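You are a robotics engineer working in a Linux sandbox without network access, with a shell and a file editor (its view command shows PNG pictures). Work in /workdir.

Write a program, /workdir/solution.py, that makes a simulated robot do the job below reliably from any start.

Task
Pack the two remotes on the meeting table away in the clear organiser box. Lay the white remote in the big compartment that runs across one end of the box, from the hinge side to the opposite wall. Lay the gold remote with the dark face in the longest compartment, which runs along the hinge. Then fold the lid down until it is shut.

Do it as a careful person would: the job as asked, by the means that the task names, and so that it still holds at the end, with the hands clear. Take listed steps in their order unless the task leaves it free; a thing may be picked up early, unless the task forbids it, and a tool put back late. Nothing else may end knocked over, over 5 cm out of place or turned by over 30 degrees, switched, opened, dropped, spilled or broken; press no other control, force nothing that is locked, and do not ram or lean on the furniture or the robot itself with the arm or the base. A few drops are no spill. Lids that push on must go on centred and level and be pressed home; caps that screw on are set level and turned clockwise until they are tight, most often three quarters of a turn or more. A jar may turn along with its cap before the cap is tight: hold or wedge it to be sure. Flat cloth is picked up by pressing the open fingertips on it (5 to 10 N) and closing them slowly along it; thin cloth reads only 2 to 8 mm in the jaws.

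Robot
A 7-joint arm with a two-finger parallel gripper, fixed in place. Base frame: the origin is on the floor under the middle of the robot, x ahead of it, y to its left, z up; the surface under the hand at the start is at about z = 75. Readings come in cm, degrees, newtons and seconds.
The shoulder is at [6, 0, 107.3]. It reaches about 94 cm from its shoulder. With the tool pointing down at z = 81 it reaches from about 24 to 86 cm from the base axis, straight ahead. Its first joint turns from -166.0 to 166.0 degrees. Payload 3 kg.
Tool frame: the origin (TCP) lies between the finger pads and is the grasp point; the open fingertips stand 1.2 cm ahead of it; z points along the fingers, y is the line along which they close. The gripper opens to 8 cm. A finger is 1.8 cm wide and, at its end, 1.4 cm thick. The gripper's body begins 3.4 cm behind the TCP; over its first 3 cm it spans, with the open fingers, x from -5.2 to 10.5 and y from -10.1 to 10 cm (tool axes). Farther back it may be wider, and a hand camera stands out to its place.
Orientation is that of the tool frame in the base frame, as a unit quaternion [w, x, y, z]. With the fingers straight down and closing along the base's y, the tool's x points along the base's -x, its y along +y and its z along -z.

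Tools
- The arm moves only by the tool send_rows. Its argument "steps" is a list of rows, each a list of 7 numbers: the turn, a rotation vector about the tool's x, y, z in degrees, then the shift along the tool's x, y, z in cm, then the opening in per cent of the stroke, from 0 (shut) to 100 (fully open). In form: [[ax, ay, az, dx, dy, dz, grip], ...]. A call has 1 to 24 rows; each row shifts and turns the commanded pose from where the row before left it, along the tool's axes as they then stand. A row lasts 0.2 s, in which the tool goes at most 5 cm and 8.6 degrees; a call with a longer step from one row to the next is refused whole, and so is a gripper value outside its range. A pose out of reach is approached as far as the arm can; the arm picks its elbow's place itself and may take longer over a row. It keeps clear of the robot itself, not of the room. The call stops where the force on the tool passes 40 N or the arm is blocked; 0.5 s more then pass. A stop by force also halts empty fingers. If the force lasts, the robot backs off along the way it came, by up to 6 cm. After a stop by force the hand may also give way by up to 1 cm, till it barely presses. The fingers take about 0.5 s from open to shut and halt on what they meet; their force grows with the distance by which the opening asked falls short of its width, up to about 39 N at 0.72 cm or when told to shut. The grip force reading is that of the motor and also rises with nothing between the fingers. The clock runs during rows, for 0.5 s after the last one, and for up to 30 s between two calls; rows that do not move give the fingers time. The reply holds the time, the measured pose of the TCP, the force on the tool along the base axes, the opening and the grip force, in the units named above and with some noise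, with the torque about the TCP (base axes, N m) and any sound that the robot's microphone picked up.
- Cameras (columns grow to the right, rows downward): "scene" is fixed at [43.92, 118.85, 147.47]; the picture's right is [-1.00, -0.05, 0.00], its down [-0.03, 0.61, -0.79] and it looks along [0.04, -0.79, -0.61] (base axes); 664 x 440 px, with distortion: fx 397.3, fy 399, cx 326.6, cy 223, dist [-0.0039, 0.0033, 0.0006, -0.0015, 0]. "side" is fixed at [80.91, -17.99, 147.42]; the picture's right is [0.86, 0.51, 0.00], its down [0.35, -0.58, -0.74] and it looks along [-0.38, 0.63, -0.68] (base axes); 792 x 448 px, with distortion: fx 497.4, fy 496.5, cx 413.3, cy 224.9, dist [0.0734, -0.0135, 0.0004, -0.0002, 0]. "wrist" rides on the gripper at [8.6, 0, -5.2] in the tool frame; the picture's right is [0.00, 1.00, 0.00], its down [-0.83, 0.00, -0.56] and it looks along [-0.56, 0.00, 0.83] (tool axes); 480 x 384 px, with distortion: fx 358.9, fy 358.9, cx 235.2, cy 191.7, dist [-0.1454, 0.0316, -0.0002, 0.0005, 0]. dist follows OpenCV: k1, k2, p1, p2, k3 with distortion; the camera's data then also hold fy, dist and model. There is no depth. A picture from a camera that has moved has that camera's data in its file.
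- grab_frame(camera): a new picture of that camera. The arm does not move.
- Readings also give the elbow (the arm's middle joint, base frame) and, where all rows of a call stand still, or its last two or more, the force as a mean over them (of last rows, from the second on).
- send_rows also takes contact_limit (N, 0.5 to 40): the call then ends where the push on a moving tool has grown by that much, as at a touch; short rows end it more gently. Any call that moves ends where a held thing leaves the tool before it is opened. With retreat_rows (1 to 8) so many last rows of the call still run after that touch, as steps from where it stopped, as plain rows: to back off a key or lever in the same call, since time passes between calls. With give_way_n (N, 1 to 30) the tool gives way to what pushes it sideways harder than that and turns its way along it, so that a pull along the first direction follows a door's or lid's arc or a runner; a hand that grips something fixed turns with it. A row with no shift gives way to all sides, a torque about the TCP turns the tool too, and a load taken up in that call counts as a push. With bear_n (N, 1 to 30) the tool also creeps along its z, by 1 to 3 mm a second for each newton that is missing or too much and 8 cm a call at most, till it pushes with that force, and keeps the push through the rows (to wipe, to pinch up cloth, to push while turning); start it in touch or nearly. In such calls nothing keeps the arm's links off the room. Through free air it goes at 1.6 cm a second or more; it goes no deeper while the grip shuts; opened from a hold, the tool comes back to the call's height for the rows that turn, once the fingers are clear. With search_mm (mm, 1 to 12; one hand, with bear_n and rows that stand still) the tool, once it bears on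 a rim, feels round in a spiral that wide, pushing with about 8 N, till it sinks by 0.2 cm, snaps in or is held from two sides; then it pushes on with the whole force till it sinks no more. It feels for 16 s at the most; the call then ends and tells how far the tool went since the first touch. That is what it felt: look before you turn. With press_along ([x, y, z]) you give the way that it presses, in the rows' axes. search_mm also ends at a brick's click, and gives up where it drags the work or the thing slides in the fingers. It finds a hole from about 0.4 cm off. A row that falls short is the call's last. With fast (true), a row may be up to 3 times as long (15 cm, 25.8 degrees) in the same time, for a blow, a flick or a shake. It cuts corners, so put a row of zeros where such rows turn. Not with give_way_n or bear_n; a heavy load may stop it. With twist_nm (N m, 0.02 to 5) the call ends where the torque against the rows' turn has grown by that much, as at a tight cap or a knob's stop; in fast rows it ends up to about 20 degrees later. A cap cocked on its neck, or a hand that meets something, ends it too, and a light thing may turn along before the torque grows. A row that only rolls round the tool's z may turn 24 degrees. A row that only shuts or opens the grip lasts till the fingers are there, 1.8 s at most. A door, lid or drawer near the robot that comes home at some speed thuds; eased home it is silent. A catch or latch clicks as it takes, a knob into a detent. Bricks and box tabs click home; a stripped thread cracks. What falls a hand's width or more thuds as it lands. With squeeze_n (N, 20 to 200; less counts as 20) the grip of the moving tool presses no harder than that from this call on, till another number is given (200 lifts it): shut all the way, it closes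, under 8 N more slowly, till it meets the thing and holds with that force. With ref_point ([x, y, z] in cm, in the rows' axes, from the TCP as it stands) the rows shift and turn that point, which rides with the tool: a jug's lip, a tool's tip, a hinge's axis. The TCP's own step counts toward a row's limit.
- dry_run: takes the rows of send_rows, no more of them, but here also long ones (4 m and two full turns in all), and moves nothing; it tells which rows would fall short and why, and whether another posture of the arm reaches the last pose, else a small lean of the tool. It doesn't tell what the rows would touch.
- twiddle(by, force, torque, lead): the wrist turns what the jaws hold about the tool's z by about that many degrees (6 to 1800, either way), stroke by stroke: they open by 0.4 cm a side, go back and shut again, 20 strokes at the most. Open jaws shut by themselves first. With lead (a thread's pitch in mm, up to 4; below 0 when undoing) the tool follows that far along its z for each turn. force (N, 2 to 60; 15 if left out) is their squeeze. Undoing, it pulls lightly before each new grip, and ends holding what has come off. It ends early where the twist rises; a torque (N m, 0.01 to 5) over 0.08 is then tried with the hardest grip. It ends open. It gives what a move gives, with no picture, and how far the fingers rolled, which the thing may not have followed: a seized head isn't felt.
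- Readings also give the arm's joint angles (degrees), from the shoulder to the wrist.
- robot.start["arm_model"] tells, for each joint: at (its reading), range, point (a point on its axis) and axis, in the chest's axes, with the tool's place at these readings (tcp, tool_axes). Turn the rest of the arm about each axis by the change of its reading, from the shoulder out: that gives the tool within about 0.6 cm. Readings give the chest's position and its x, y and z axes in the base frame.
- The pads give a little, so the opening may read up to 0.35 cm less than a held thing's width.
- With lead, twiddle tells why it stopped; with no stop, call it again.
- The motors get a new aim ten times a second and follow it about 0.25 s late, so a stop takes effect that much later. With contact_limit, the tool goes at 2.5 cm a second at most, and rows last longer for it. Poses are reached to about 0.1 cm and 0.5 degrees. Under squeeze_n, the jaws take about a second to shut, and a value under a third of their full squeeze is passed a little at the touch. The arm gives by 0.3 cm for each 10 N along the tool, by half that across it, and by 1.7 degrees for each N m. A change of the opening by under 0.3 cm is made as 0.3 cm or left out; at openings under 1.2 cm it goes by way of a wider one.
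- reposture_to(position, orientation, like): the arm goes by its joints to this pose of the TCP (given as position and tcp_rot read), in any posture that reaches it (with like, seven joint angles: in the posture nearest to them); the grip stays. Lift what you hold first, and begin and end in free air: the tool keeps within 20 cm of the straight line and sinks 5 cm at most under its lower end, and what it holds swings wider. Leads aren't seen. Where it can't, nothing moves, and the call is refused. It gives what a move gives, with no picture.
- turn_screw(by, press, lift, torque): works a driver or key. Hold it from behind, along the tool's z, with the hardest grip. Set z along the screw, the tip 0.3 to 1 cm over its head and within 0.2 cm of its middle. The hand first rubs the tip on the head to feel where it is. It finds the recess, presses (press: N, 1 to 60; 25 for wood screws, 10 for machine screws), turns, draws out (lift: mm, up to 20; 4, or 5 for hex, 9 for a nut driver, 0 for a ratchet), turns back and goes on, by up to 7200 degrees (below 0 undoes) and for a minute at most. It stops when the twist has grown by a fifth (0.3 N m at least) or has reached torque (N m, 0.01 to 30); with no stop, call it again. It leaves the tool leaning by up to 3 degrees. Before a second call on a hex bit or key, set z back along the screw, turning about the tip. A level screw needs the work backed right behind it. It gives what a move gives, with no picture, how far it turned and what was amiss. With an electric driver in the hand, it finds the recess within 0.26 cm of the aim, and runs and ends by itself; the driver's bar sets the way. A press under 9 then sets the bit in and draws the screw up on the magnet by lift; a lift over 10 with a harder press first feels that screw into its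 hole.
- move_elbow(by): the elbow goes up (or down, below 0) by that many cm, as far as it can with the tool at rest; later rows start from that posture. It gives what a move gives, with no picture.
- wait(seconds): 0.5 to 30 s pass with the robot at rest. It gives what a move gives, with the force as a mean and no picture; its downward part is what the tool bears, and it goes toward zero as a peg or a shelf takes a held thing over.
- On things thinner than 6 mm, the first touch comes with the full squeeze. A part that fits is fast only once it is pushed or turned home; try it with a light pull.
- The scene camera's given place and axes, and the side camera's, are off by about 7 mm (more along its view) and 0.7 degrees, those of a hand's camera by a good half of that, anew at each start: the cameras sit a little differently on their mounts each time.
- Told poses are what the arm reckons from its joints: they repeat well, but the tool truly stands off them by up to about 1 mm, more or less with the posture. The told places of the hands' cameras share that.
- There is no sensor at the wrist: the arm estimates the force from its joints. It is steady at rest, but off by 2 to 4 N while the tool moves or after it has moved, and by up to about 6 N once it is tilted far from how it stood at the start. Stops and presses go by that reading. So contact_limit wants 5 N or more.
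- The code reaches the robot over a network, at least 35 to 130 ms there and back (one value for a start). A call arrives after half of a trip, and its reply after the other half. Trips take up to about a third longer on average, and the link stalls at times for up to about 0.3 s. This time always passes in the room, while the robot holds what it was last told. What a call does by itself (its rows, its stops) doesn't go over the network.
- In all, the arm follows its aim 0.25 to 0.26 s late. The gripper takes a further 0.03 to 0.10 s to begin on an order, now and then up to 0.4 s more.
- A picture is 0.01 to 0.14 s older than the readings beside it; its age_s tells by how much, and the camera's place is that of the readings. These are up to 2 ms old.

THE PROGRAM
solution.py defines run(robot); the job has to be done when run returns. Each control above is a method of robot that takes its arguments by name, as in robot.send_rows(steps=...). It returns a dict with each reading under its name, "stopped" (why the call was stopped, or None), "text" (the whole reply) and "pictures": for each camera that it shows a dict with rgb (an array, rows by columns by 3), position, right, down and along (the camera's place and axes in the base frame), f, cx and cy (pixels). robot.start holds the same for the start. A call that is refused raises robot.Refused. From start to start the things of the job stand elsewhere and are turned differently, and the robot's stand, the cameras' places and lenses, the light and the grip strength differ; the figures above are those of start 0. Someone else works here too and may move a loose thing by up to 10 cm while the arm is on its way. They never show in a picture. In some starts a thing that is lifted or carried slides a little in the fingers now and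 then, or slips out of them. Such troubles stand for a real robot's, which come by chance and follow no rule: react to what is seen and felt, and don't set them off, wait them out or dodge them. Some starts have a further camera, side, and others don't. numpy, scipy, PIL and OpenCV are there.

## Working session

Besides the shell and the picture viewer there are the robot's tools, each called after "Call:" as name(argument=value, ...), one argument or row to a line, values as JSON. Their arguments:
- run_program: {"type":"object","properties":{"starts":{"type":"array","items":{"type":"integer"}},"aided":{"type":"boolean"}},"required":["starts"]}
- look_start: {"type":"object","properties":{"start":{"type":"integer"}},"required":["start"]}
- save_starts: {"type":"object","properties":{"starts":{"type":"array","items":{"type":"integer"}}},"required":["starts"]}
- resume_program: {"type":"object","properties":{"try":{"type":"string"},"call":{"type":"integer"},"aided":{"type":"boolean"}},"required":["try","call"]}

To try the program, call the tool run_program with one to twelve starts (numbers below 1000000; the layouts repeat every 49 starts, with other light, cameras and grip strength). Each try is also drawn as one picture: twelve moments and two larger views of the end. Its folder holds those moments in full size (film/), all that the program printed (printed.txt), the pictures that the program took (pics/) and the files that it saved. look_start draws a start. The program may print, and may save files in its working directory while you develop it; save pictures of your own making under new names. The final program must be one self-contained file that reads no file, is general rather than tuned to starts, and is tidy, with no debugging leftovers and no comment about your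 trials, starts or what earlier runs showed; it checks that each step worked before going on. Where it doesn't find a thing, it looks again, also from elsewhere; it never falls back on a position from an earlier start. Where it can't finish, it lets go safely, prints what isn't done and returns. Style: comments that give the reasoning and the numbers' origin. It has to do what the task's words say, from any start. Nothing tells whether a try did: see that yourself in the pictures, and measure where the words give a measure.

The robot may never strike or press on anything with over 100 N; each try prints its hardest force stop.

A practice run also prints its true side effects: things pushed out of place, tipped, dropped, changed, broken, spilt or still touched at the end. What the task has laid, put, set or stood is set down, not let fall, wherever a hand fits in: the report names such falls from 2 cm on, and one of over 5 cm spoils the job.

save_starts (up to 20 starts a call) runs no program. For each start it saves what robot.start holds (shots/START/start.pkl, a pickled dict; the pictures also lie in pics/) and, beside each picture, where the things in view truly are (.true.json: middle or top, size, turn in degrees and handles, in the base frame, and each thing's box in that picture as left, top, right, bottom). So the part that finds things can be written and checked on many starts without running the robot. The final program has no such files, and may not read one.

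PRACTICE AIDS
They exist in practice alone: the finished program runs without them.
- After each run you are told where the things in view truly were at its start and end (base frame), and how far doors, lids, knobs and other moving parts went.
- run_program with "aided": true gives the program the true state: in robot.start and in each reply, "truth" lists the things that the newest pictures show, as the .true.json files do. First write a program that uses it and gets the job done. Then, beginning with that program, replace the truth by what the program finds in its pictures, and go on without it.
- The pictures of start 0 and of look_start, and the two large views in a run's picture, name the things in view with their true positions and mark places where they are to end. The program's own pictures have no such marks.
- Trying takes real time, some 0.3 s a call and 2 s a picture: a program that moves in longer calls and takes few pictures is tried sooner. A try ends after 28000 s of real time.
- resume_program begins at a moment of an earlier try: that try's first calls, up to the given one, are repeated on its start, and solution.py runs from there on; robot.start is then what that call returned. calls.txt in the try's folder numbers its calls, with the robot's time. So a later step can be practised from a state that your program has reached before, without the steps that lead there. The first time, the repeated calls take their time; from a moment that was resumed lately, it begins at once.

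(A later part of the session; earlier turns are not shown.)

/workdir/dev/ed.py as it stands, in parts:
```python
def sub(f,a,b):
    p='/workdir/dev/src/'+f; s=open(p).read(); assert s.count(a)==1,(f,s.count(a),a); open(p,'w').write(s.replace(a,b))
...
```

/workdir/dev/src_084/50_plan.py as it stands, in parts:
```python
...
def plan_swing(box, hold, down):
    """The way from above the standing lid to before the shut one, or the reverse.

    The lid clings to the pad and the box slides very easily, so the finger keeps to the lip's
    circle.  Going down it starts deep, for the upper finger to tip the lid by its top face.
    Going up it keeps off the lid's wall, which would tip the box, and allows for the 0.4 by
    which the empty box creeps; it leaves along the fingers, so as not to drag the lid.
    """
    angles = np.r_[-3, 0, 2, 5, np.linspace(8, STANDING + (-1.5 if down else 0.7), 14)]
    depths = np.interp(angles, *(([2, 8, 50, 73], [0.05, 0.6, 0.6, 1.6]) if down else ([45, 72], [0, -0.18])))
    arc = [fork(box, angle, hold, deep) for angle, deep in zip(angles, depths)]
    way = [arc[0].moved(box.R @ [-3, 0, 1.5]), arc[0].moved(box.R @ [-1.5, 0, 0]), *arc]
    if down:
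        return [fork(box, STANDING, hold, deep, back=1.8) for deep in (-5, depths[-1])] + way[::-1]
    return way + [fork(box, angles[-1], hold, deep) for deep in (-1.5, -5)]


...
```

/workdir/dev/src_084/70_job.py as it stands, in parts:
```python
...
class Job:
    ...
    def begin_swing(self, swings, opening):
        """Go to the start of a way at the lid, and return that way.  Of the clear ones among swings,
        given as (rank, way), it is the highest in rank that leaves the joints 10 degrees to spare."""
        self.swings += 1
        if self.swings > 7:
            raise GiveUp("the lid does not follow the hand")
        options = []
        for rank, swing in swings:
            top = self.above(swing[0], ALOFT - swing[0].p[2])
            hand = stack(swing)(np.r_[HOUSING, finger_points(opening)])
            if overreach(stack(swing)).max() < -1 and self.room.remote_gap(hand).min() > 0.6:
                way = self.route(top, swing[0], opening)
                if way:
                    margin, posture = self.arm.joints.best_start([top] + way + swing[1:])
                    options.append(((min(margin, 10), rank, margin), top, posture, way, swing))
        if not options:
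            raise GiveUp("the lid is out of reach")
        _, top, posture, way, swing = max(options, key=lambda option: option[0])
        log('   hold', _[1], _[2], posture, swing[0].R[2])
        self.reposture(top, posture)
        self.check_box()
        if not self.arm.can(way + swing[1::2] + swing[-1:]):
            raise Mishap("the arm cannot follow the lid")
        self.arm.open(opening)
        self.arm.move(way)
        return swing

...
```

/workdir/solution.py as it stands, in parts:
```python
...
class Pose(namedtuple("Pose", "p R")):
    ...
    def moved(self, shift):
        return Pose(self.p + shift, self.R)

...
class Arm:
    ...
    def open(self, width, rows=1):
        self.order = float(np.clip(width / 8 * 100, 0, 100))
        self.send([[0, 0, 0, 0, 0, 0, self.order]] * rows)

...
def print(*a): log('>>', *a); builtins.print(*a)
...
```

```bash
cd /workdir/dev; python3 - <<'P'
from ed import *
sub('50_plan.py','''    Going up it keeps off the lid's wall, which would tip the box, and allows for the 0.4 by
    which the empty box creeps; it leaves along the fingers, so as not to drag the lid.
    """
''','''    Going up it aims 0.25 too far, as the box then gives way, while 0.15 too short loses the lip.
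    Higher up it keeps off the lid's wall, which would tip the box, and allows for the 0.5 by
    which the empty box creeps; it leaves along the fingers, so as not to drag the lid.
    """
    box = box if down else box.moved(box.R @ [0.25, 0, 0])
''')
sub('70_job.py','''        if self.swings > 7:
''','''        if self.swings > 10:  # each may shift the box by 0.5, and it has to stay within 5 of its place
''')
P
./build.sh final && python3 unused.py; diff ../solution.py good_084.py; awk 'length>120' ../solution.py | wc -l
```

```text
1804 lines
unused function __call__
unused function __matmul__
1011,1012c1011
<     Going up it aims 0.25 too far, as the box then gives way, while 0.15 too short loses the lip.
<     Higher up it keeps off the lid's wall, which would tip the box, and allows for the 0.5 by
---
>     Going up it keeps off the lid's wall, which would tip the box, and allows for the 0.4 by
1015d1013
<     box = box if down else box.moved(box.R @ [0.25, 0, 0])
1692c1690
<         if self.swings > 10:  # each may shift the box by 0.5, and it has to stay within 5 of its place
---
>         if self.swings > 7:
0
```

Call:
run_program(
  starts=[281,291,310,318,272,273,274,275,276,277,278,279],
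)

```text
start 281: the program ran to its end; ended at 512 s after 266 calls; force stops 0; side effects: gold remote was let fall 3 cm into its place; picture: runs/091_start281/film.png
truly, at the start (base frame, cm): white office remote middle [81.8, 36.7, 75.9], turned -142.0 degrees; organiser's left compartment top [63.7, 37.7, 75.2], turned -90.0 degrees; gold remote middle [43.0, 16.1, 75.9], turned -21.0 degrees; organiser's long back compartment top [68.2, 20.8, 75.2], turned -90.0 degrees; organiser lid middle [74.1, 26.0, 90.4], turned to 86.0 degrees (shut 0.0, open 191.0); organiser latch middle [72.0, 26.0, 101.0], turned to 26.0 degrees (shut 0.0, open 80.0)
truly, at the end (base frame, cm): white office remote middle [64.7, 37.6, 76.1], turned -91.0 degrees; organiser's left compartment top [64.4, 37.7, 75.2], turned -91.0 degrees; gold remote middle [67.4, 24.2, 76.1], turned 4.0 degrees; organiser's long back compartment top [68.6, 20.8, 75.2], turned -91.0 degrees; organiser lid middle [64.2, 26.0, 81.3], turned to -0.0 degrees (shut 0.0, open 191.0); organiser latch middle [53.5, 26.2, 80.0], turned to 25.9 degrees (shut 0.0, open 80.0); organiser box middle [63.9, 26.0, 77.7], turned -91.0 degrees; timer key middle [66.4, 21.9, 77.1], slid to -0.0 (shut 0.0, open 0.1); eco key middle [66.4, 22.8, 77.1], slid to -0.0 (shut 0.0, open 0.1); mode key middle [66.2, 24.9, 77.1], slid to -0.0 (shut 0.0, open 0.1); minus key middle [66.8, 20.8, 77.1], slid to -0.0 (shut 0.0, open 0.1); quiet key middle [67.5, 22.9, 77.1], slid to -0.0 (shut 0.0, open 0.1); fan key middle [67.3, 25.0, 77.1], slid to -0.0 (shut 0.0, open 0.1); plus key middle [68.6, 21.0, 77.1], slid to -0.0 (shut 0.0, open 0.1); power key middle [68.5, 25.1, 77.1], slid to -0.0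 (shut 0.0, open 0.1); lock key middle [60.7, 36.3, 77.1], slid to -0.0 (shut 0.0, open 0.1)
truly, parts that move: organiser lid turns from 0 (shut) to 191 (open) degrees: 86 at the start, -0 to 86.6 on the way, -0 at the end; organiser latch turns from 0 (shut) to 80 (open) degrees: 26 at the start, 25.9 to 26 on the way, 25.9 at the end; power key slides from 0 (shut) to 1 (open) mm: -0 at the start, -0 to -0 on the way, -0 at the end; fan key slides from 0 (shut) to 1 (open) mm: -0 at the start, -0 to -0 on the way, -0 at the end; turbo key slides from 0 (shut) to 1 (open) mm: -0 at the start, -0 to -0 on the way, -0 at the end; mode key slides from 0 (shut) to 1 (open) mm: -0 at the start, -0 to -0 on the way, -0 at the end; sleep key slides from 0 (shut) to 1 (open) mm: -0 at the start, -0 to -0 on the way, -0 at the end; light key slides from 0 (shut) to 1 (open) mm: -0 at the start, -0 to -0 on the way, -0 at the end
Mishap: stopped in row 4: the held thing left the tool; the commanded pose is now the measured one
Mishap: stopped in row 4: the held thing left the tool; the commanded pose is now the measured one
Mishap: stopped in row 4: the held thing left the tool; the commanded pose is now the measured one

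start 291: the program ran to its end; ended at 649 s after 344 calls; force stops 0; side effects: gold remote was let fall 3 cm into its place; picture: runs/091_start291/film.png
truly, at the start (base frame, cm): white office remote middle [74.8, 41.5, 75.9], turned 169.0 degrees; organiser's left compartment top [58.7, 42.7, 75.2], turned -90.0 degrees; gold remote middle [35.7, 13.1, 75.9], turned 35.0 degrees; organiser's long back compartment top [63.2, 25.8, 75.2], turned -90.0 degrees; organiser lid middle [69.1, 31.0, 90.4], turned to 86.0 degrees (shut 0.0, open 191.0); organiser latch middle [67.0, 31.0, 101.0], turned to 26.0 degrees (shut 0.0, open 80.0); pen barrel middle [56.2, 5.9, 75.6], turned 176.0 degrees; pen barrel middle [58.8, 2.1, 75.6], turned 146.0 degrees; pen cap middle [61.1, 6.5, 75.8], turned 81.0 degrees; pen cap middle [63.1, 8.7, 75.8], turned -96.0 degrees
truly, at the end (base frame, cm): white office remote middle [59.2, 42.7, 76.1], turned 89.0 degrees; organiser's left compartment top [59.4, 42.8, 75.2], turned -91.0 degrees; gold remote middle [63.0, 24.9, 76.1], turned -8.0 degrees; organiser's long back compartment top [63.6, 25.9, 75.2], turned -91.0 degrees; organiser lid middle [59.2, 31.1, 81.3], turned to -0.0 degrees (shut 0.0, open 191.0); organiser latch middle [48.5, 31.3, 80.0], turned to 25.9 degrees (shut 0.0, open 80.0); organiser box middle [59.0, 31.1, 77.7], turned -91.0 degrees; timer key middle [61.6, 22.9, 77.1], slid to -0.0 (shut 0.0, open 0.1); mode key middle [62.0, 25.9, 77.1], slid to -0.0 (shut 0.0, open 0.1); minus key middle [61.7, 21.7, 77.1], slid to -0.0 (shut 0.0, open 0.1); clean key middle [62.7, 22.7, 77.1], slid to -0.0 (shut 0.0, open 0.1); quiet key middle [62.9, 23.6, 77.1], slid to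 -0.0 (shut 0.0, open 0.1); sleep key middle [63.0, 24.6, 77.1], slid to -0.0 (shut 0.0, open 0.1); fan key middle [63.2, 25.7, 77.1], slid to -0.0 (shut 0.0, open 0.1); plus key middle [63.5, 21.5, 77.1], slid to -0.0 (shut 0.0, open 0.1); lock key middle [63.9, 22.5, 77.1], slid to -0.0 (shut 0.0, open 0.1)
truly, parts that move: organiser lid turns from 0 (shut) to 191 (open) degrees: 86 at the start, -0 to 86.6 on the way, -0 at the end; organiser latch turns from 0 (shut) to 80 (open) degrees: 26 at the start, 25.9 to 26 on the way, 25.9 at the end; plus key slides from 0 (shut) to 1 (open) mm: -0 at the start, -0 to -0 on the way, -0 at the end; power key slides from 0 (shut) to 1 (open) mm: -0 at the start, -0 to -0 on the way, -0 at the end; fan key slides from 0 (shut) to 1 (open) mm: -0 at the start, -0 to -0 on the way, -0 at the end; minus key slides from 0 (shut) to 1 (open) mm: -0 at the start, -0 to -0 on the way, -0 at the end; mode key slides from 0 (shut) to 1 (open) mm: -0 at the start, -0 to -0 on the way, -0 at the end; quiet key slides from 0 (shut) to 1 (open) mm: -0 at the start, -0 to -0 on the way, -0 at the end
Mishap: stopped in row 8: the held thing left the tool; the commanded pose is now the measured one
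Mishap: stopped in row 5: the held thing left the tool; the commanded pose is now the measured one
Mishap: stopped in row 7: the held thing left the tool; the commanded pose is now the measured one
Mishap: stopped in row 20: the held thing left the tool; the commanded pose is now the measured one

start 310: the program ran to its end; ended at 411 s after 202 calls; force stops 0; side effects: none; picture: runs/091_start310/film.png
truly, at the start (base frame, cm): white office remote middle [77.8, 48.0, 75.9], turned -34.0 degrees; organiser's left compartment top [58.7, 47.7, 75.2], turned -90.0 degrees; gold remote middle [41.0, 40.2, 75.9], turned -161.0 degrees; organiser's long back compartment top [63.2, 30.8, 75.2], turned -90.0 degrees; organiser lid middle [69.1, 36.0, 90.4], turned to 86.0 degrees (shut 0.0, open 191.0); organiser latch middle [67.0, 36.0, 101.0], turned to 26.0 degrees (shut 0.0, open 80.0); pen barrel middle [56.1, 10.9, 75.6], turned 176.0 degrees; pen cap middle [63.1, 13.8, 75.8], turned -96.0 degrees; pen cap middle [61.1, 11.5, 75.8], turned 81.0 degrees; organiser box middle [58.4, 36.0, 77.7], turned -90.0 degrees; pen barrel middle [58.7, 7.1, 75.6], turned 146.0 degrees
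truly, at the end (base frame, cm): white office remote middle [59.3, 47.7, 76.1], turned 90.0 degrees; organiser's left compartment top [59.8, 47.7, 75.2], turned -91.0 degrees; gold remote middle [63.5, 29.8, 76.1], turned 171.0 degrees; organiser's long back compartment top [64.0, 30.7, 75.2], turned -91.0 degrees; organiser lid middle [59.6, 35.9, 81.3], turned to -0.0 degrees (shut 0.0, open 191.0); organiser latch middle [48.9, 36.1, 80.0], turned to 25.9 degrees (shut 0.0, open 80.0); organiser box middle [59.3, 36.0, 77.7], turned -91.0 degrees; power key middle [62.3, 29.2, 77.1], slid to -0.0 (shut 0.0, open 0.1); turbo key middle [62.4, 30.3, 77.1], slid to -0.0 (shut 0.0, open 0.1); light key middle [62.6, 31.2, 77.1], slid to -0.0 (shut 0.0, open 0.1); fan key middle [63.4, 29.0, 77.1], slid to -0.0 (shut 0.0, open 0.1); plus key middle [63.2, 33.2, 77.1], slid to -0.0 (shut 0.0, open 0.1); quiet key middle [63.7, 31.1, 77.1], slid to -0.0 (shut 0.0, open 0.1); clean key middle [63.9, 32.0, 77.1], slid to -0.0 (shut 0.0, open 0.1); mode key middle [64.5, 28.8, 77.1], slid to -0.0 (shut 0.0, open 0.1); swing key middle [64.7, 29.9, 77.1], slid to -0.0 (shut 0.0, open 0.1)
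truly, parts that move: organiser lid turns from 0 (shut) to 191 (open) degrees: 86 at the start, -0 to 86.2 on the way, -0 at the end; organiser latch turns from 0 (shut) to 80 (open) degrees: 26 at the start, 25.9 to 26 on the way, 25.9 at the end; mode key slides from 0 (shut) to 1 (open) mm: -0 at the start, -0 to -0 on the way, -0 at the end; fan key slides from 0 (shut) to 1 (open) mm: -0 at the start, -0 to -0 on the way, -0 at the end; power key slides from 0 (shut) to 1 (open) mm: -0 at the start, -0 to -0 on the way, -0 at the end; swing key slides from 0 (shut) to 1 (open) mm: -0 at the start, -0 to -0 on the way, -0 at the end; sleep key slides from 0 (shut) to 1 (open) mm: -0 at the start, -0 to -0 on the way, -0 at the end; turbo key slides from 0 (shut) to 1 (open) mm: -0 at the start, -0 to -0 on the way, -0 at the end

start 318: the program ran to its end; ended at 426 s after 199 calls; force stops 0; side effects: gold remote was let fall 4 cm into its place; picture: runs/091_start318/film.png
truly, at the start (base frame, cm): white office remote middle [76.2, 46.8, 75.9], turned -17.0 degrees; organiser's left compartment top [58.7, 42.7, 75.2], turned -90.0 degrees; gold remote middle [37.3, 45.0, 75.9], turned -89.0 degrees; organiser's long back compartment top [63.2, 25.8, 75.2], turned -90.0 degrees; organiser lid middle [69.1, 31.0, 90.4], turned to 86.0 degrees (shut 0.0, open 191.0); organiser latch middle [67.0, 31.0, 101.0], turned to 26.0 degrees (shut 0.0, open 80.0)
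truly, at the end (base frame, cm): white office remote middle [59.4, 42.7, 76.1], turned -91.0 degrees; organiser's left compartment top [59.5, 42.8, 75.2], turned -91.0 degrees; gold remote middle [62.8, 27.6, 76.1], turned 169.0 degrees; organiser's long back compartment top [63.7, 25.8, 75.2], turned -91.0 degrees; organiser lid middle [59.3, 31.1, 81.3], turned to -0.0 degrees (shut 0.0, open 191.0); organiser latch middle [48.6, 31.3, 80.0], turned to 25.9 degrees (shut 0.0, open 80.0); organiser box middle [59.1, 31.1, 77.7], turned -91.0 degrees; power key middle [61.5, 27.0, 77.1], slid to -0.0 (shut 0.0, open 0.1); light key middle [61.9, 29.0, 77.1], slid to -0.0 (shut 0.0, open 0.1); fan key middle [62.6, 26.8, 77.1], slid to -0.0 (shut 0.0, open 0.1); lock key middle [62.1, 30.0, 77.1], slid to -0.0 (shut 0.0, open 0.1); sleep key middle [62.9, 27.9, 77.1], slid to -0.0 (shut 0.0, open 0.1); plus key middle [62.5, 31.0, 77.1], slid to -0.0 (shut 0.0, open 0.1); mode key middle [63.8, 26.6, 77.1], slid to -0.0 (shut 0.0, open 0.1); eco key middle [64.2, 28.6, 77.1], slid to -0.0 (shut 0.0, open 0.1); minus key middle [64.3, 30.7, 77.1], slid to -0.0 (shut 0.0, open 0.1)
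truly, parts that move: organiser lid turns from 0 (shut) to 191 (open) degrees: 86 at the start, -0 to 86.2 on the way, -0 at the end; organiser latch turns from 0 (shut) to 80 (open) degrees: 26 at the start, 25.9 to 26 on the way, 25.9 at the end; power key slides from 0 (shut) to 1 (open) mm: -0 at the start, -0 to -0 on the way, -0 at the end; light key slides from 0 (shut) to 1 (open) mm: -0 at the start, -0 to -0 on the way, -0 at the end; fan key slides from 0 (shut) to 1 (open) mm: -0 at the start, -0 to -0 on the way, -0 at the end; lock key slides from 0 (shut) to 1 (open) mm: -0 at the start, -0 to -0 on the way, -0 at the end; quiet key slides from 0 (shut) to 1 (open) mm: -0 at the start, -0 to -0 on the way, -0 at the end; mode key slides from 0 (shut) to 1 (open) mm: -0 at the start, -0 to -0 on the way, -0 at the end

start 272: the program ran to its end; ended at 172 s after 97 calls; force stops 0; side effects: gold remote was let fall 4 cm into its place; picture: runs/091_start272/film.png
truly, at the start (base frame, cm): white office remote middle [93.8, 15.7, 75.9], turned 102.0 degrees; organiser's left compartment top [75.3, -14.9, 75.2], turned -135.0 degrees; gold remote middle [49.2, -14.0, 75.9], turned -53.0 degrees; organiser's long back compartment top [66.5, -29.9, 75.2], turned -135.0 degrees; organiser lid middle [74.3, -30.5, 90.4], turned to 86.0 degrees (shut 0.0, open 191.0)
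truly, at the end (base frame, cm): white office remote middle [75.1, -15.0, 76.1], turned 45.0 degrees; organiser's left compartment top [75.3, -14.9, 75.2], turned -135.0 degrees; gold remote middle [66.0, -30.9, 76.1], turned -42.0 degrees; organiser's long back compartment top [66.5, -29.9, 75.2], turned -135.0 degrees; organiser lid middle [67.0, -23.1, 81.3], turned to -0.0 degrees (shut 0.0, open 191.0); organiser latch middle [59.4, -15.5, 80.0], turned to 26.0 degrees (shut 0.0, open 80.0); organiser box middle [66.8, -22.9, 77.7], turned -135.0 degrees; mode key middle [65.7, -29.5, 77.1], slid to -0.0 (shut 0.0, open 0.1); swing key middle [64.9, -30.4, 77.1], slid to -0.0 (shut 0.0, open 0.1); timer key middle [63.6, -31.8, 77.1], slid to -0.0 (shut 0.0, open 0.1); minus key middle [63.1, -32.8, 77.1], slid to -0.0 (shut 0.0, open 0.1); fan key middle [66.5, -30.3, 77.1], slid to -0.0 (shut 0.0, open 0.1); sleep key middle [65.8, -31.1, 77.1], slid to -0.0 (shut 0.0, open 0.1); clean key middle [64.5, -32.5, 77.1], slid to -0.0 (shut 0.0, open 0.1); power key middle [67.4, -31.0, 77.1], slid to -0.0 (shut 0.0, open 0.1); lock key middle [65.3, -33.3, 77.1], slid to -0.0 (shut 0.0, open 0.1)
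truly, parts that move: organiser lid turns from 0 (shut) to 191 (open) degrees: 86 at the start, -0 to 86.1 on the way, -0 at the end; organiser latch turns from 0 (shut) to 80 (open) degrees: 26 at the start, 26 to 26 on the way, 26 at the end; power key slides from 0 (shut) to 1 (open) mm: -0 at the start, -0 to -0 on the way, -0 at the end; turbo key slides from 0 (shut) to 1 (open) mm: -0 at the start, -0 to -0 on the way, -0 at the end; light key slides from 0 (shut) to 1 (open) mm: -0 at the start, -0 to -0 on the way, -0 at the end; fan key slides from 0 (shut) to 1 (open) mm: -0 at the start, -0 to -0 on the way, -0 at the end; mode key slides from 0 (shut) to 1 (open) mm: -0 at the start, -0 to -0 on the way, -0 at the end; sleep key slides from 0 (shut) to 1 (open) mm: -0 at the start, -0 to -0 on the way, -0 at the end

start 273: the program ran to its end; ended at 170 s after 97 calls; force stops 0; side effects: none; picture: runs/091_start273/film.png
truly, at the start (base frame, cm): white office remote middle [59.5, -41.7, 75.9], turned 164.0 degrees; organiser's left compartment top [37.7, -53.7, 75.2], turned 180.0 degrees; gold remote middle [16.4, -30.5, 75.9], turned -156.0 degrees; organiser's long back compartment top [20.8, -58.2, 75.2], turned 180.0 degrees; organiser lid middle [26.0, -64.1, 90.4], turned to 86.0 degrees (shut 0.0, open 191.0); organiser latch middle [26.0, -62.0, 101.0], turned to 26.0 degrees (shut 0.0, open 80.0); organiser box middle [26.0, -53.4, 77.7], turned 180.0 degrees
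truly, at the end (base frame, cm): white office remote middle [37.6, -53.1, 76.1], turned -180.0 degrees; organiser's left compartment top [37.7, -53.6, 75.2], turned -180.0 degrees; gold remote middle [21.7, -57.3, 76.1], turned -97.0 degrees; organiser's long back compartment top [20.8, -58.1, 75.2], turned -180.0 degrees; organiser lid middle [26.0, -53.6, 81.3], turned to -0.0 degrees (shut 0.0, open 191.0); organiser latch middle [26.0, -42.9, 80.0], turned to 26.0 degrees (shut 0.0, open 80.0); organiser box middle [26.0, -53.4, 77.7], turned -180.0 degrees; eco key middle [20.6, -56.0, 77.1], slid to -0.0 (shut 0.0, open 0.1); mode key middle [22.6, -56.2, 77.1], slid to -0.0 (shut 0.0, open 0.1); minus key middle [18.5, -56.0, 77.1], slid to -0.0 (shut 0.0, open 0.1); fan key middle [22.5, -57.4, 77.1], slid to -0.0 (shut 0.0, open 0.1); lock key middle [36.3, -49.1, 77.1], slid to -0.0 (shut 0.0, open 0.1); plus key middle [18.3, -57.8, 77.1], slid to -0.0 (shut 0.0, open 0.1); light key middle [36.3, -50.2, 77.1], slid to -0.0 (shut 0.0, open 0.1); power key middle [22.4, -58.5, 77.1], slid to -0.0 (shut 0.0, open 0.1); turbo key middle [36.3, -51.3, 77.1], slid to -0.0 (shut 0.0, open 0.1)
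truly, parts that move: organiser lid turns from 0 (shut) to 191 (open) degrees: 86 at the start, -0 to 86 on the way, -0 at the end; organiser latch turns from 0 (shut) to 80 (open) degrees: 26 at the start, 26 to 26 on the way, 26 at the end; plus key slides from 0 (shut) to 1 (open) mm: -0 at the start, -0 to -0 on the way, -0 at the end; power key slides from 0 (shut) to 1 (open) mm: -0 at the start, -0 to -0 on the way, -0 at the end; minus key slides from 0 (shut) to 1 (open) mm: -0 at the start, -0 to -0 on the way, -0 at the end; mode key slides from 0 (shut) to 1 (open) mm: -0 at the start, -0 to -0 on the way, -0 at the end; fan key slides from 0 (shut) to 1 (open) mm: -0 at the start, -0 to -0 on the way, -0 at the end; swing key slides from 0 (shut) to 1 (open) mm: -0 at the start, -0 to -0 on the way, -0 at the end

start 274: the program ran to its end; ended at 199 s after 102 calls; force stops 0; side effects: gold remote was let fall 4 cm into its place; picture: runs/091_start274/film.png
truly, at the start (base frame, cm): white office remote middle [38.3, 46.5, 75.9], turned -7.0 degrees; organiser's left compartment top [53.7, 42.7, 75.2], turned -90.0 degrees; gold remote middle [34.7, 26.9, 75.9], turned 45.0 degrees; organiser's long back compartment top [58.2, 25.8, 75.2], turned -90.0 degrees; organiser lid middle [64.1, 31.0, 90.4], turned to 86.0 degrees (shut 0.0, open 191.0); organiser latch middle [62.0, 31.0, 101.0], turned to 26.0 degrees (shut 0.0, open 80.0); power key middle [34.9, 28.3, 76.9], slid to -0.0 (shut 0.0, open 0.1); turbo key middle [35.8, 27.5, 76.9], slid to -0.0 (shut 0.0, open 0.1); fan key middle [34.1, 27.5, 76.9], slid to -0.0 (shut 0.0, open 0.1); light key middle [36.4, 26.8, 76.9], slid to -0.0 (shut 0.0, open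 0.1); sleep key middle [35.0, 26.6, 76.9], slid to -0.0 (shut 0.0, open 0.1); lock key middle [37.1, 26.1, 76.9], slid to -0.0 (shut 0.0, open 0.1); quiet key middle [35.6, 26.0, 76.9], slid to -0.0 (shut 0.0, open 0.1); mode key middle [33.3, 26.6, 76.9], slid to -0.0 (shut 0.0, open 0.1); swing key middle [34.1, 25.8, 76.9], slid to -0.0 (shut 0.0, open 0.1); clean key middle [36.3, 25.3, 76.9], slid to -0.0 (shut 0.0, open 0.1)
truly, at the end (base frame, cm): white office remote middle [53.6, 42.6, 76.1], turned -90.0 degrees; organiser's left compartment top [53.8, 42.7, 75.2], turned -90.0 degrees; gold remote middle [57.5, 24.9, 76.1], turned -5.0 degrees; organiser's long back compartment top [58.2, 25.8, 75.2], turned -90.0 degrees; organiser lid middle [53.7, 31.0, 81.3], turned to -0.0 degrees (shut 0.0, open 191.0); organiser latch middle [43.0, 31.0, 80.0], turned to 26.0 degrees (shut 0.0, open 80.0); organiser box middle [53.5, 31.0, 77.7], turned -90.0 degrees; timer key middle [56.1, 22.8, 77.1], slid to -0.0 (shut 0.0, open 0.1); eco key middle [56.2, 23.8, 77.1], slid to -0.0 (shut 0.0, open 0.1); swing key middle [56.3, 24.7, 77.1], slid to -0.0 (shut 0.0, open 0.1); mode key middle [56.4, 25.9, 77.1], slid to -0.0 (shut 0.0, open 0.1); minus key middle [56.3, 21.7, 77.1], slid to -0.0 (shut 0.0, open 0.1); clean key middle [57.3, 22.7, 77.1], slid to -0.0 (shut 0.0, open 0.1); quiet key middle [57.3, 23.7, 77.1], slid to -0.0 (shut 0.0, open 0.1); sleep key middle [57.4, 24.6, 77.1], slid to -0.0 (shut 0.0, open 0.1); fan key middle [57.5, 25.8, 77.1], slid to -0.0 (shut 0.0, open 0.1)
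truly, parts that move: organiser lid turns from 0 (shut) to 191 (open) degrees: 86 at the start, -0 to 86 on the way, -0 at the end; organiser latch turns from 0 (shut) to 80 (open) degrees: 26 at the start, 26 to 26 on the way, 26 at the end; power key slides from 0 (shut) to 1 (open) mm: -0 at the start, -0 to -0 on the way, -0 at the end; turbo key slides from 0 (shut) to 1 (open) mm: -0 at the start, -0 to -0 on the way, -0 at the end; fan key slides from 0 (shut) to 1 (open) mm: -0 at the start, -0 to -0 on the way, -0 at the end; light key slides from 0 (shut) to 1 (open) mm: -0 at the start, -0 to -0 on the way, -0 at the end; sleep key slides from 0 (shut) to 1 (open) mm: -0 at the start, -0 to -0 on the way, -0 at the end; lock key slides from 0 (shut) to 1 (open) mm: -0 at the start, -0 to -0 on the way, -0 at the end

start 275: the program ran to its end; ended at 205 s after 103 calls; force stops 0; side effects: gold remote was let fall 4 cm into its place; picture: runs/091_start275/film.png
truly, at the start (base frame, cm): white office remote middle [44.2, 61.8, 75.9], turned -2.0 degrees; organiser's left compartment top [58.7, 42.7, 75.2], turned -90.0 degrees; gold remote middle [38.0, 36.8, 75.9], turned 117.0 degrees; organiser's long back compartment top [63.2, 25.8, 75.2], turned -90.0 degrees; organiser lid middle [69.1, 31.0, 90.4], turned to 86.0 degrees (shut 0.0, open 191.0)
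truly, at the end (base frame, cm): white office remote middle [58.5, 42.5, 76.1], turned -90.0 degrees; organiser's left compartment top [58.8, 42.6, 75.2], turned -90.0 degrees; gold remote middle [62.5, 26.9, 76.1], turned 174.0 degrees; organiser's long back compartment top [63.2, 25.7, 75.2], turned -90.0 degrees; organiser lid middle [58.7, 30.9, 81.3], turned to -0.0 degrees (shut 0.0, open 191.0); organiser latch middle [48.1, 30.9, 80.0], turned to 26.0 degrees (shut 0.0, open 80.0); organiser box middle [58.5, 30.9, 77.7], turned -90.0 degrees; power key middle [61.3, 26.1, 77.1], slid to -0.0 (shut 0.0, open 0.1); light key middle [61.5, 28.2, 77.1], slid to -0.0 (shut 0.0, open 0.1); lock key middle [61.6, 29.2, 77.1], slid to -0.0 (shut 0.0, open 0.1); fan key middle [62.4, 26.0, 77.1], slid to -0.0 (shut 0.0, open 0.1); sleep key middle [62.5, 27.2, 77.1], slid to -0.0 (shut 0.0, open 0.1); plus key middle [61.9, 30.2, 77.1], slid to -0.0 (shut 0.0, open 0.1); clean key middle [62.7, 29.0, 77.1], slid to -0.0 (shut 0.0, open 0.1); mode key middle [63.5, 25.9, 77.1], slid to -0.0 (shut 0.0, open 0.1); minus key middle [63.7, 30.0, 77.1], slid to -0.0 (shut 0.0, open 0.1)
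truly, parts that move: organiser lid turns from 0 (shut) to 191 (open) degrees: 86 at the start, -0 to 86 on the way, -0 at the end; organiser latch turns from 0 (shut) to 80 (open) degrees: 26 at the start, 26 to 26 on the way, 26 at the end; minus key slides from 0 (shut) to 1 (open) mm: -0 at the start, -0 to -0 on the way, -0 at the end; mode key slides from 0 (shut) to 1 (open) mm: -0 at the start, -0 to -0 on the way, -0 at the end; fan key slides from 0 (shut) to 1 (open) mm: -0 at the start, -0 to -0 on the way, -0 at the end; plus key slides from 0 (shut) to 1 (open) mm: -0 at the start, -0 to -0 on the way, -0 at the end; power key slides from 0 (shut) to 1 (open) mm: -0 at the start, -0 to -0 on the way, -0 at the end; timer key slides from 0 (shut) to 1 (open) mm: -0 at the start, -0 to -0 on the way, -0 at the end

start 276: the program ran to its end; ended at 168 s after 99 calls; force stops 0; side effects: gold remote was let fall 3 cm into its place; picture: runs/091_start276/film.png
truly, at the start (base frame, cm): white office remote middle [62.0, -46.5, 75.9], turned 179.0 degrees; organiser's left compartment top [37.7, -58.7, 75.2], turned 180.0 degrees; gold remote middle [5.8, -34.8, 75.9], turned 88.0 degrees; organiser's long back compartment top [20.8, -63.2, 75.2], turned 180.0 degrees; organiser lid middle [26.0, -69.1, 90.4], turned to 86.0 degrees (shut 0.0, open 191.0); organiser latch middle [26.0, -67.0, 101.0], turned to 26.0 degrees (shut 0.0, open 80.0)
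truly, at the end (base frame, cm): white office remote middle [37.7, -58.1, 76.1], turned -180.0 degrees; organiser's left compartment top [37.7, -58.8, 75.2], turned 180.0 degrees; gold remote middle [22.2, -62.9, 76.1], turned 83.0 degrees; organiser's long back compartment top [20.8, -63.2, 75.2], turned 180.0 degrees; organiser lid middle [26.0, -58.8, 81.3], turned to -0.0 degrees (shut 0.0, open 191.0); organiser latch middle [26.0, -48.1, 80.0], turned to 26.0 degrees (shut 0.0, open 80.0); organiser box middle [26.0, -58.5, 77.7], turned 180.0 degrees; power key middle [21.5, -61.6, 77.1], slid to -0.0 (shut 0.0, open 0.1); turbo key middle [22.6, -61.8, 77.1], slid to -0.0 (shut 0.0, open 0.1); light key middle [23.6, -61.9, 77.1], slid to -0.0 (shut 0.0, open 0.1); lock key middle [24.5, -62.0, 77.1], slid to -0.0 (shut 0.0, open 0.1); lock key middle [36.4, -54.2, 77.1], slid to -0.0 (shut 0.0, open 0.1); plus key middle [25.6, -62.4, 77.1], slid to -0.0 (shut 0.0, open 0.1); fan key middle [21.3, -62.8, 77.1], slid to -0.0 (shut 0.0, open 0.1); light key middle [36.4, -55.3, 77.1], slid to -0.0 (shut 0.0, open 0.1); clean key middle [37.7, -54.2, 77.1], slid to -0.0 (shut 0.0, open 0.1)
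truly, parts that move: organiser lid turns from 0 (shut) to 191 (open) degrees: 86 at the start, -0 to 86 on the way, -0 at the end; organiser latch turns from 0 (shut) to 80 (open) degrees: 26 at the start, 26 to 26 on the way, 26 at the end; minus key slides from 0 (shut) to 1 (open) mm: -0 at the start, -0 to -0 on the way, -0 at the end; mode key slides from 0 (shut) to 1 (open) mm: -0 at the start, -0 to -0 on the way, -0 at the end; power key slides from 0 (shut) to 1 (open) mm: -0 at the start, -0 to -0 on the way, -0 at the end; plus key slides from 0 (shut) to 1 (open) mm: -0 at the start, -0 to -0 on the way, -0 at the end; fan key slides from 0 (shut) to 1 (open) mm: -0 at the start, -0 to -0 on the way, -0 at the end; timer key slides from 0 (shut) to 1 (open) mm: -0 at the start, -0 to -0 on the way, -0 at the end

start 277: the program ran to its end; ended at 176 s after 97 calls; force stops 0; side effects: gold remote was let fall 3 cm into its place; picture: runs/091_start277/film.png
truly, at the start (base frame, cm): white office remote middle [41.0, 62.6, 75.9], turned -53.0 degrees; organiser's left compartment top [58.7, 37.7, 75.2], turned -90.0 degrees; gold remote middle [40.6, 24.4, 75.9], turned -153.0 degrees; organiser's long back compartment top [63.2, 20.8, 75.2], turned -90.0 degrees; organiser lid middle [69.1, 26.0, 90.4], turned to 86.0 degrees (shut 0.0, open 191.0); organiser latch middle [67.0, 26.0, 101.0], turned to 26.0 degrees (shut 0.0, open 80.0)
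truly, at the end (base frame, cm): white office remote middle [58.1, 37.5, 76.1], turned -90.0 degrees; organiser's left compartment top [58.7, 37.7, 75.2], turned -90.0 degrees; gold remote middle [62.4, 22.2, 76.1], turned 175.0 degrees; organiser's long back compartment top [63.2, 20.8, 75.2], turned -90.0 degrees; organiser lid middle [58.7, 26.0, 81.3], turned to -0.0 degrees (shut 0.0, open 191.0); organiser latch middle [48.0, 26.0, 80.0], turned to 26.0 degrees (shut 0.0, open 80.0); organiser box middle [58.5, 26.0, 77.7], turned -90.0 degrees; power key middle [61.2, 21.4, 77.1], slid to -0.0 (shut 0.0, open 0.1); fan key middle [62.3, 21.3, 77.1], slid to -0.0 (shut 0.0, open 0.1); plus key middle [61.8, 25.5, 77.1], slid to -0.0 (shut 0.0, open 0.1); mode key middle [63.5, 21.2, 77.1], slid to -0.0 (shut 0.0, open 0.1); swing key middle [63.6, 22.4, 77.1], slid to -0.0 (shut 0.0, open 0.1); lock key middle [54.2, 36.3, 77.1], slid to -0.0 (shut 0.0, open 0.1); minus key middle [63.6, 25.4, 77.1], slid to -0.0 (shut 0.0, open 0.1); light key middle [55.2, 36.3, 77.1], slid to -0.0 (shut 0.0, open 0.1); turbo key middle [56.3, 36.3, 77.1], slid to -0.0 (shut 0.0, open 0.1)
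truly, parts that move: organiser lid turns from 0 (shut) to 191 (open) degrees: 86 at the start, -0 to 86 on the way, -0 at the end; organiser latch turns from 0 (shut) to 80 (open) degrees: 26 at the start, 26 to 26 on the way, 26 at the end; mode key slides from 0 (shut) to 1 (open) mm: -0 at the start, -0 to -0 on the way, -0 at the end; fan key slides from 0 (shut) to 1 (open) mm: -0 at the start, -0 to -0 on the way, -0 at the end; power key slides from 0 (shut) to 1 (open) mm: -0 at the start, -0 to -0 on the way, -0 at the end; swing key slides from 0 (shut) to 1 (open) mm: -0 at the start, -0 to -0 on the way, -0 at the end; sleep key slides from 0 (shut) to 1 (open) mm: -0 at the start, -0 to -0 on the way, -0 at the end; turbo key slides from 0 (shut) to 1 (open) mm: -0 at the start, -0 to -0 on the way, -0 at the end

start 278: the program ran to its end; ended at 264 s after 130 calls; force stops 0; side effects: none; picture: runs/091_start278/film.png
truly, at the start (base frame, cm): white office remote middle [21.0, 77.1, 75.9], turned -71.0 degrees; organiser's left compartment top [42.3, 53.7, 75.2], turned 0.0 degrees; gold remote middle [34.9, 32.2, 75.9], turned -150.0 degrees; organiser's long back compartment top [59.2, 58.2, 75.2], turned 0.0 degrees; organiser lid middle [54.0, 64.1, 90.4], turned to 86.0 degrees (shut 0.0, open 191.0)
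truly, at the end (base frame, cm): white office remote middle [43.3, 53.1, 76.1], turned -175.0 degrees; organiser's left compartment top [42.3, 53.8, 75.2], turned 0.0 degrees; gold remote middle [55.3, 60.2, 76.1], turned -93.0 degrees; organiser's long back compartment top [59.2, 58.2, 75.2], turned 0.0 degrees; organiser lid middle [54.0, 53.7, 81.3], turned to -0.0 degrees (shut 0.0, open 191.0); organiser latch middle [54.0, 43.0, 80.0], turned to 26.0 degrees (shut 0.0, open 80.0); minus key middle [44.9, 52.0, 77.1], slid to -0.0 (shut 0.0, open 0.1); power key middle [43.4, 51.9, 77.1], slid to -0.0 (shut 0.0, open 0.1); plus key middle [41.8, 51.7, 77.1], slid to -0.0 (shut 0.0, open 0.1); mode key middle [44.1, 53.6, 77.1], slid to -0.0 (shut 0.0, open 0.1); fan key middle [42.3, 53.4, 77.1], slid to -0.0 (shut 0.0, open 0.1); swing key middle [44.4, 55.0, 77.1], slid to -0.0 (shut 0.0, open 0.1); sleep key middle [43.1, 54.9, 77.1], slid to -0.0 (shut 0.0, open 0.1); turbo key middle [41.8, 54.8, 77.1], slid to -0.0 (shut 0.0, open 0.1); eco key middle [44.3, 56.0, 77.1], slid to -0.0 (shut 0.0, open 0.1); quiet key middle [43.0, 55.9, 77.1], slid to -0.0 (shut 0.0, open 0.1)
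truly, parts that move: organiser lid turns from 0 (shut) to 191 (open) degrees: 86 at the start, -0 to 86.1 on the way, -0 at the end; organiser latch turns from 0 (shut) to 80 (open) degrees: 26 at the start, 26 to 26 on the way, 26 at the end; timer key slides from 0 (shut) to 1 (open) mm: -0 at the start, -0 to -0 on the way, -0 at the end; minus key slides from 0 (shut) to 1 (open) mm: -0 at the start, -0 to -0 on the way, -0 at the end; eco key slides from 0 (shut) to 1 (open) mm: -0 at the start, -0 to -0 on the way, -0 at the end; swing key slides from 0 (shut) to 1 (open) mm: -0 at the start, -0 to -0 on the way, -0 at the end; mode key slides from 0 (shut) to 1 (open) mm: -0 at the start, -0 to -0 on the way, -0 at the end; clean key slides from 0 (shut) to 1 (open) mm: -0 at the start, -0 to -0 on the way, -0 at the end
Mishap: stopped in row 1: the held thing left the tool; the commanded pose is now the measured one
Mishap: stopped in row 2: the held thing left the tool; the commanded pose is now the measured one

start 279: the program ran to its end; ended at 175 s after 97 calls; force stops 0; side effects: gold remote was let fall 4 cm into its place; picture: runs/091_start279/film.png
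truly, at the start (base frame, cm): white office remote middle [30.9, 67.3, 75.9], turned -125.0 degrees; organiser's left compartment top [46.7, 36.4, 75.2], turned -45.0 degrees; gold remote middle [59.6, 2.4, 75.9], turned 41.0 degrees; organiser's long back compartment top [61.8, 27.6, 75.2], turned -45.0 degrees; organiser lid middle [62.3, 35.4, 90.4], turned to 86.0 degrees (shut 0.0, open 191.0); organiser latch middle [60.8, 33.9, 101.0], turned to 26.0 degrees (shut 0.0, open 80.0)
truly, at the end (base frame, cm): white office remote middle [46.5, 35.9, 76.1], turned -45.0 degrees; organiser's left compartment top [46.7, 36.4, 75.2], turned -45.0 degrees; gold remote middle [62.1, 26.3, 76.1], turned 49.0 degrees; organiser's long back compartment top [61.8, 27.6, 75.2], turned -45.0 degrees; organiser lid middle [55.0, 28.1, 81.3], turned to -0.0 degrees (shut 0.0, open 191.0); organiser latch middle [47.4, 20.5, 80.0], turned to 26.0 degrees (shut 0.0, open 80.0); lock key middle [44.6, 32.2, 77.1], slid to -0.0 (shut 0.0, open 0.1); light key middle [45.4, 33.0, 77.1], slid to -0.0 (shut 0.0, open 0.1); clean key middle [43.7, 33.1, 77.1], slid to -0.0 (shut 0.0, open 0.1); quiet key middle [44.5, 33.9, 77.1], slid to -0.0 (shut 0.0, open 0.1); turbo key middle [46.2, 33.8, 77.1], slid to -0.0 (shut 0.0, open 0.1); timer key middle [42.8, 34.0, 77.1], slid to -0.0 (shut 0.0, open 0.1); organiser box middle [54.8, 27.9, 77.7], turned -45.0 degrees; sleep key middle [45.3, 34.7, 77.1], slid to -0.0 (shut 0.0, open 0.1); eco key middle [43.6, 34.8, 77.1], slid to -0.0 (shut 0.0, open 0.1); fan key middle [46.8, 35.0, 77.1], slid to -0.0 (shut 0.0, open 0.1)
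truly, parts that move: organiser lid turns from 0 (shut) to 191 (open) degrees: 86 at the start, -0 to 86.1 on the way, -0 at the end; organiser latch turns from 0 (shut) to 80 (open) degrees: 26 at the start, 26 to 26 on the way, 26 at the end; power key slides from 0 (shut) to 1 (open) mm: -0 at the start, -0 to -0 on the way, -0 at the end; plus key slides from 0 (shut) to 1 (open) mm: -0 at the start, -0 to -0 on the way, -0 at the end; minus key slides from 0 (shut) to 1 (open) mm: -0 at the start, -0 to -0 on the way, -0 at the end; fan key slides from 0 (shut) to 1 (open) mm: -0 at the start, -0 to -0 on the way, -0 at the end; mode key slides from 0 (shut) to 1 (open) mm: -0 at the start, -0 to -0 on the way, -0 at the end; sleep key slides from 0 (shut) to 1 (open) mm: -0 at the start, -0 to -0 on the way, -0 at the end
```

```bash
cd /workdir && cp solution.py dev/good_091.py && wc -l solution.py && python3 -c "import ast;ast.parse(open('solution.py').read());print('ok')" && grep -n -i -E "truth|open\(|pickle|imwrite|\.save|start [0-9]|trial|debug" solution.py; ls runs | tail -15
```

```text
1804 solution.py
ok
1178:    def open(self, width, rows=1):
1304:        self.arm.open(8)
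1356:        self.arm.open(8)
1487:        self.arm.open(max(opening, remote.width))
1504:            arm.open(0)
1506:            arm.open(grip.opening)
1539:        self.arm.open(opening, rows=3)
1621:        arm.open(0)
1642:        arm.open(0)
1710:        self.arm.open(opening)
1755:            self.arm.open(0)
088_start261
089_start261
090_start203
091_start272
091_start273
091_start274
091_start275
091_start276
091_start277
091_start278
091_start279
091_start281
091_start291
091_start310
091_start318
```

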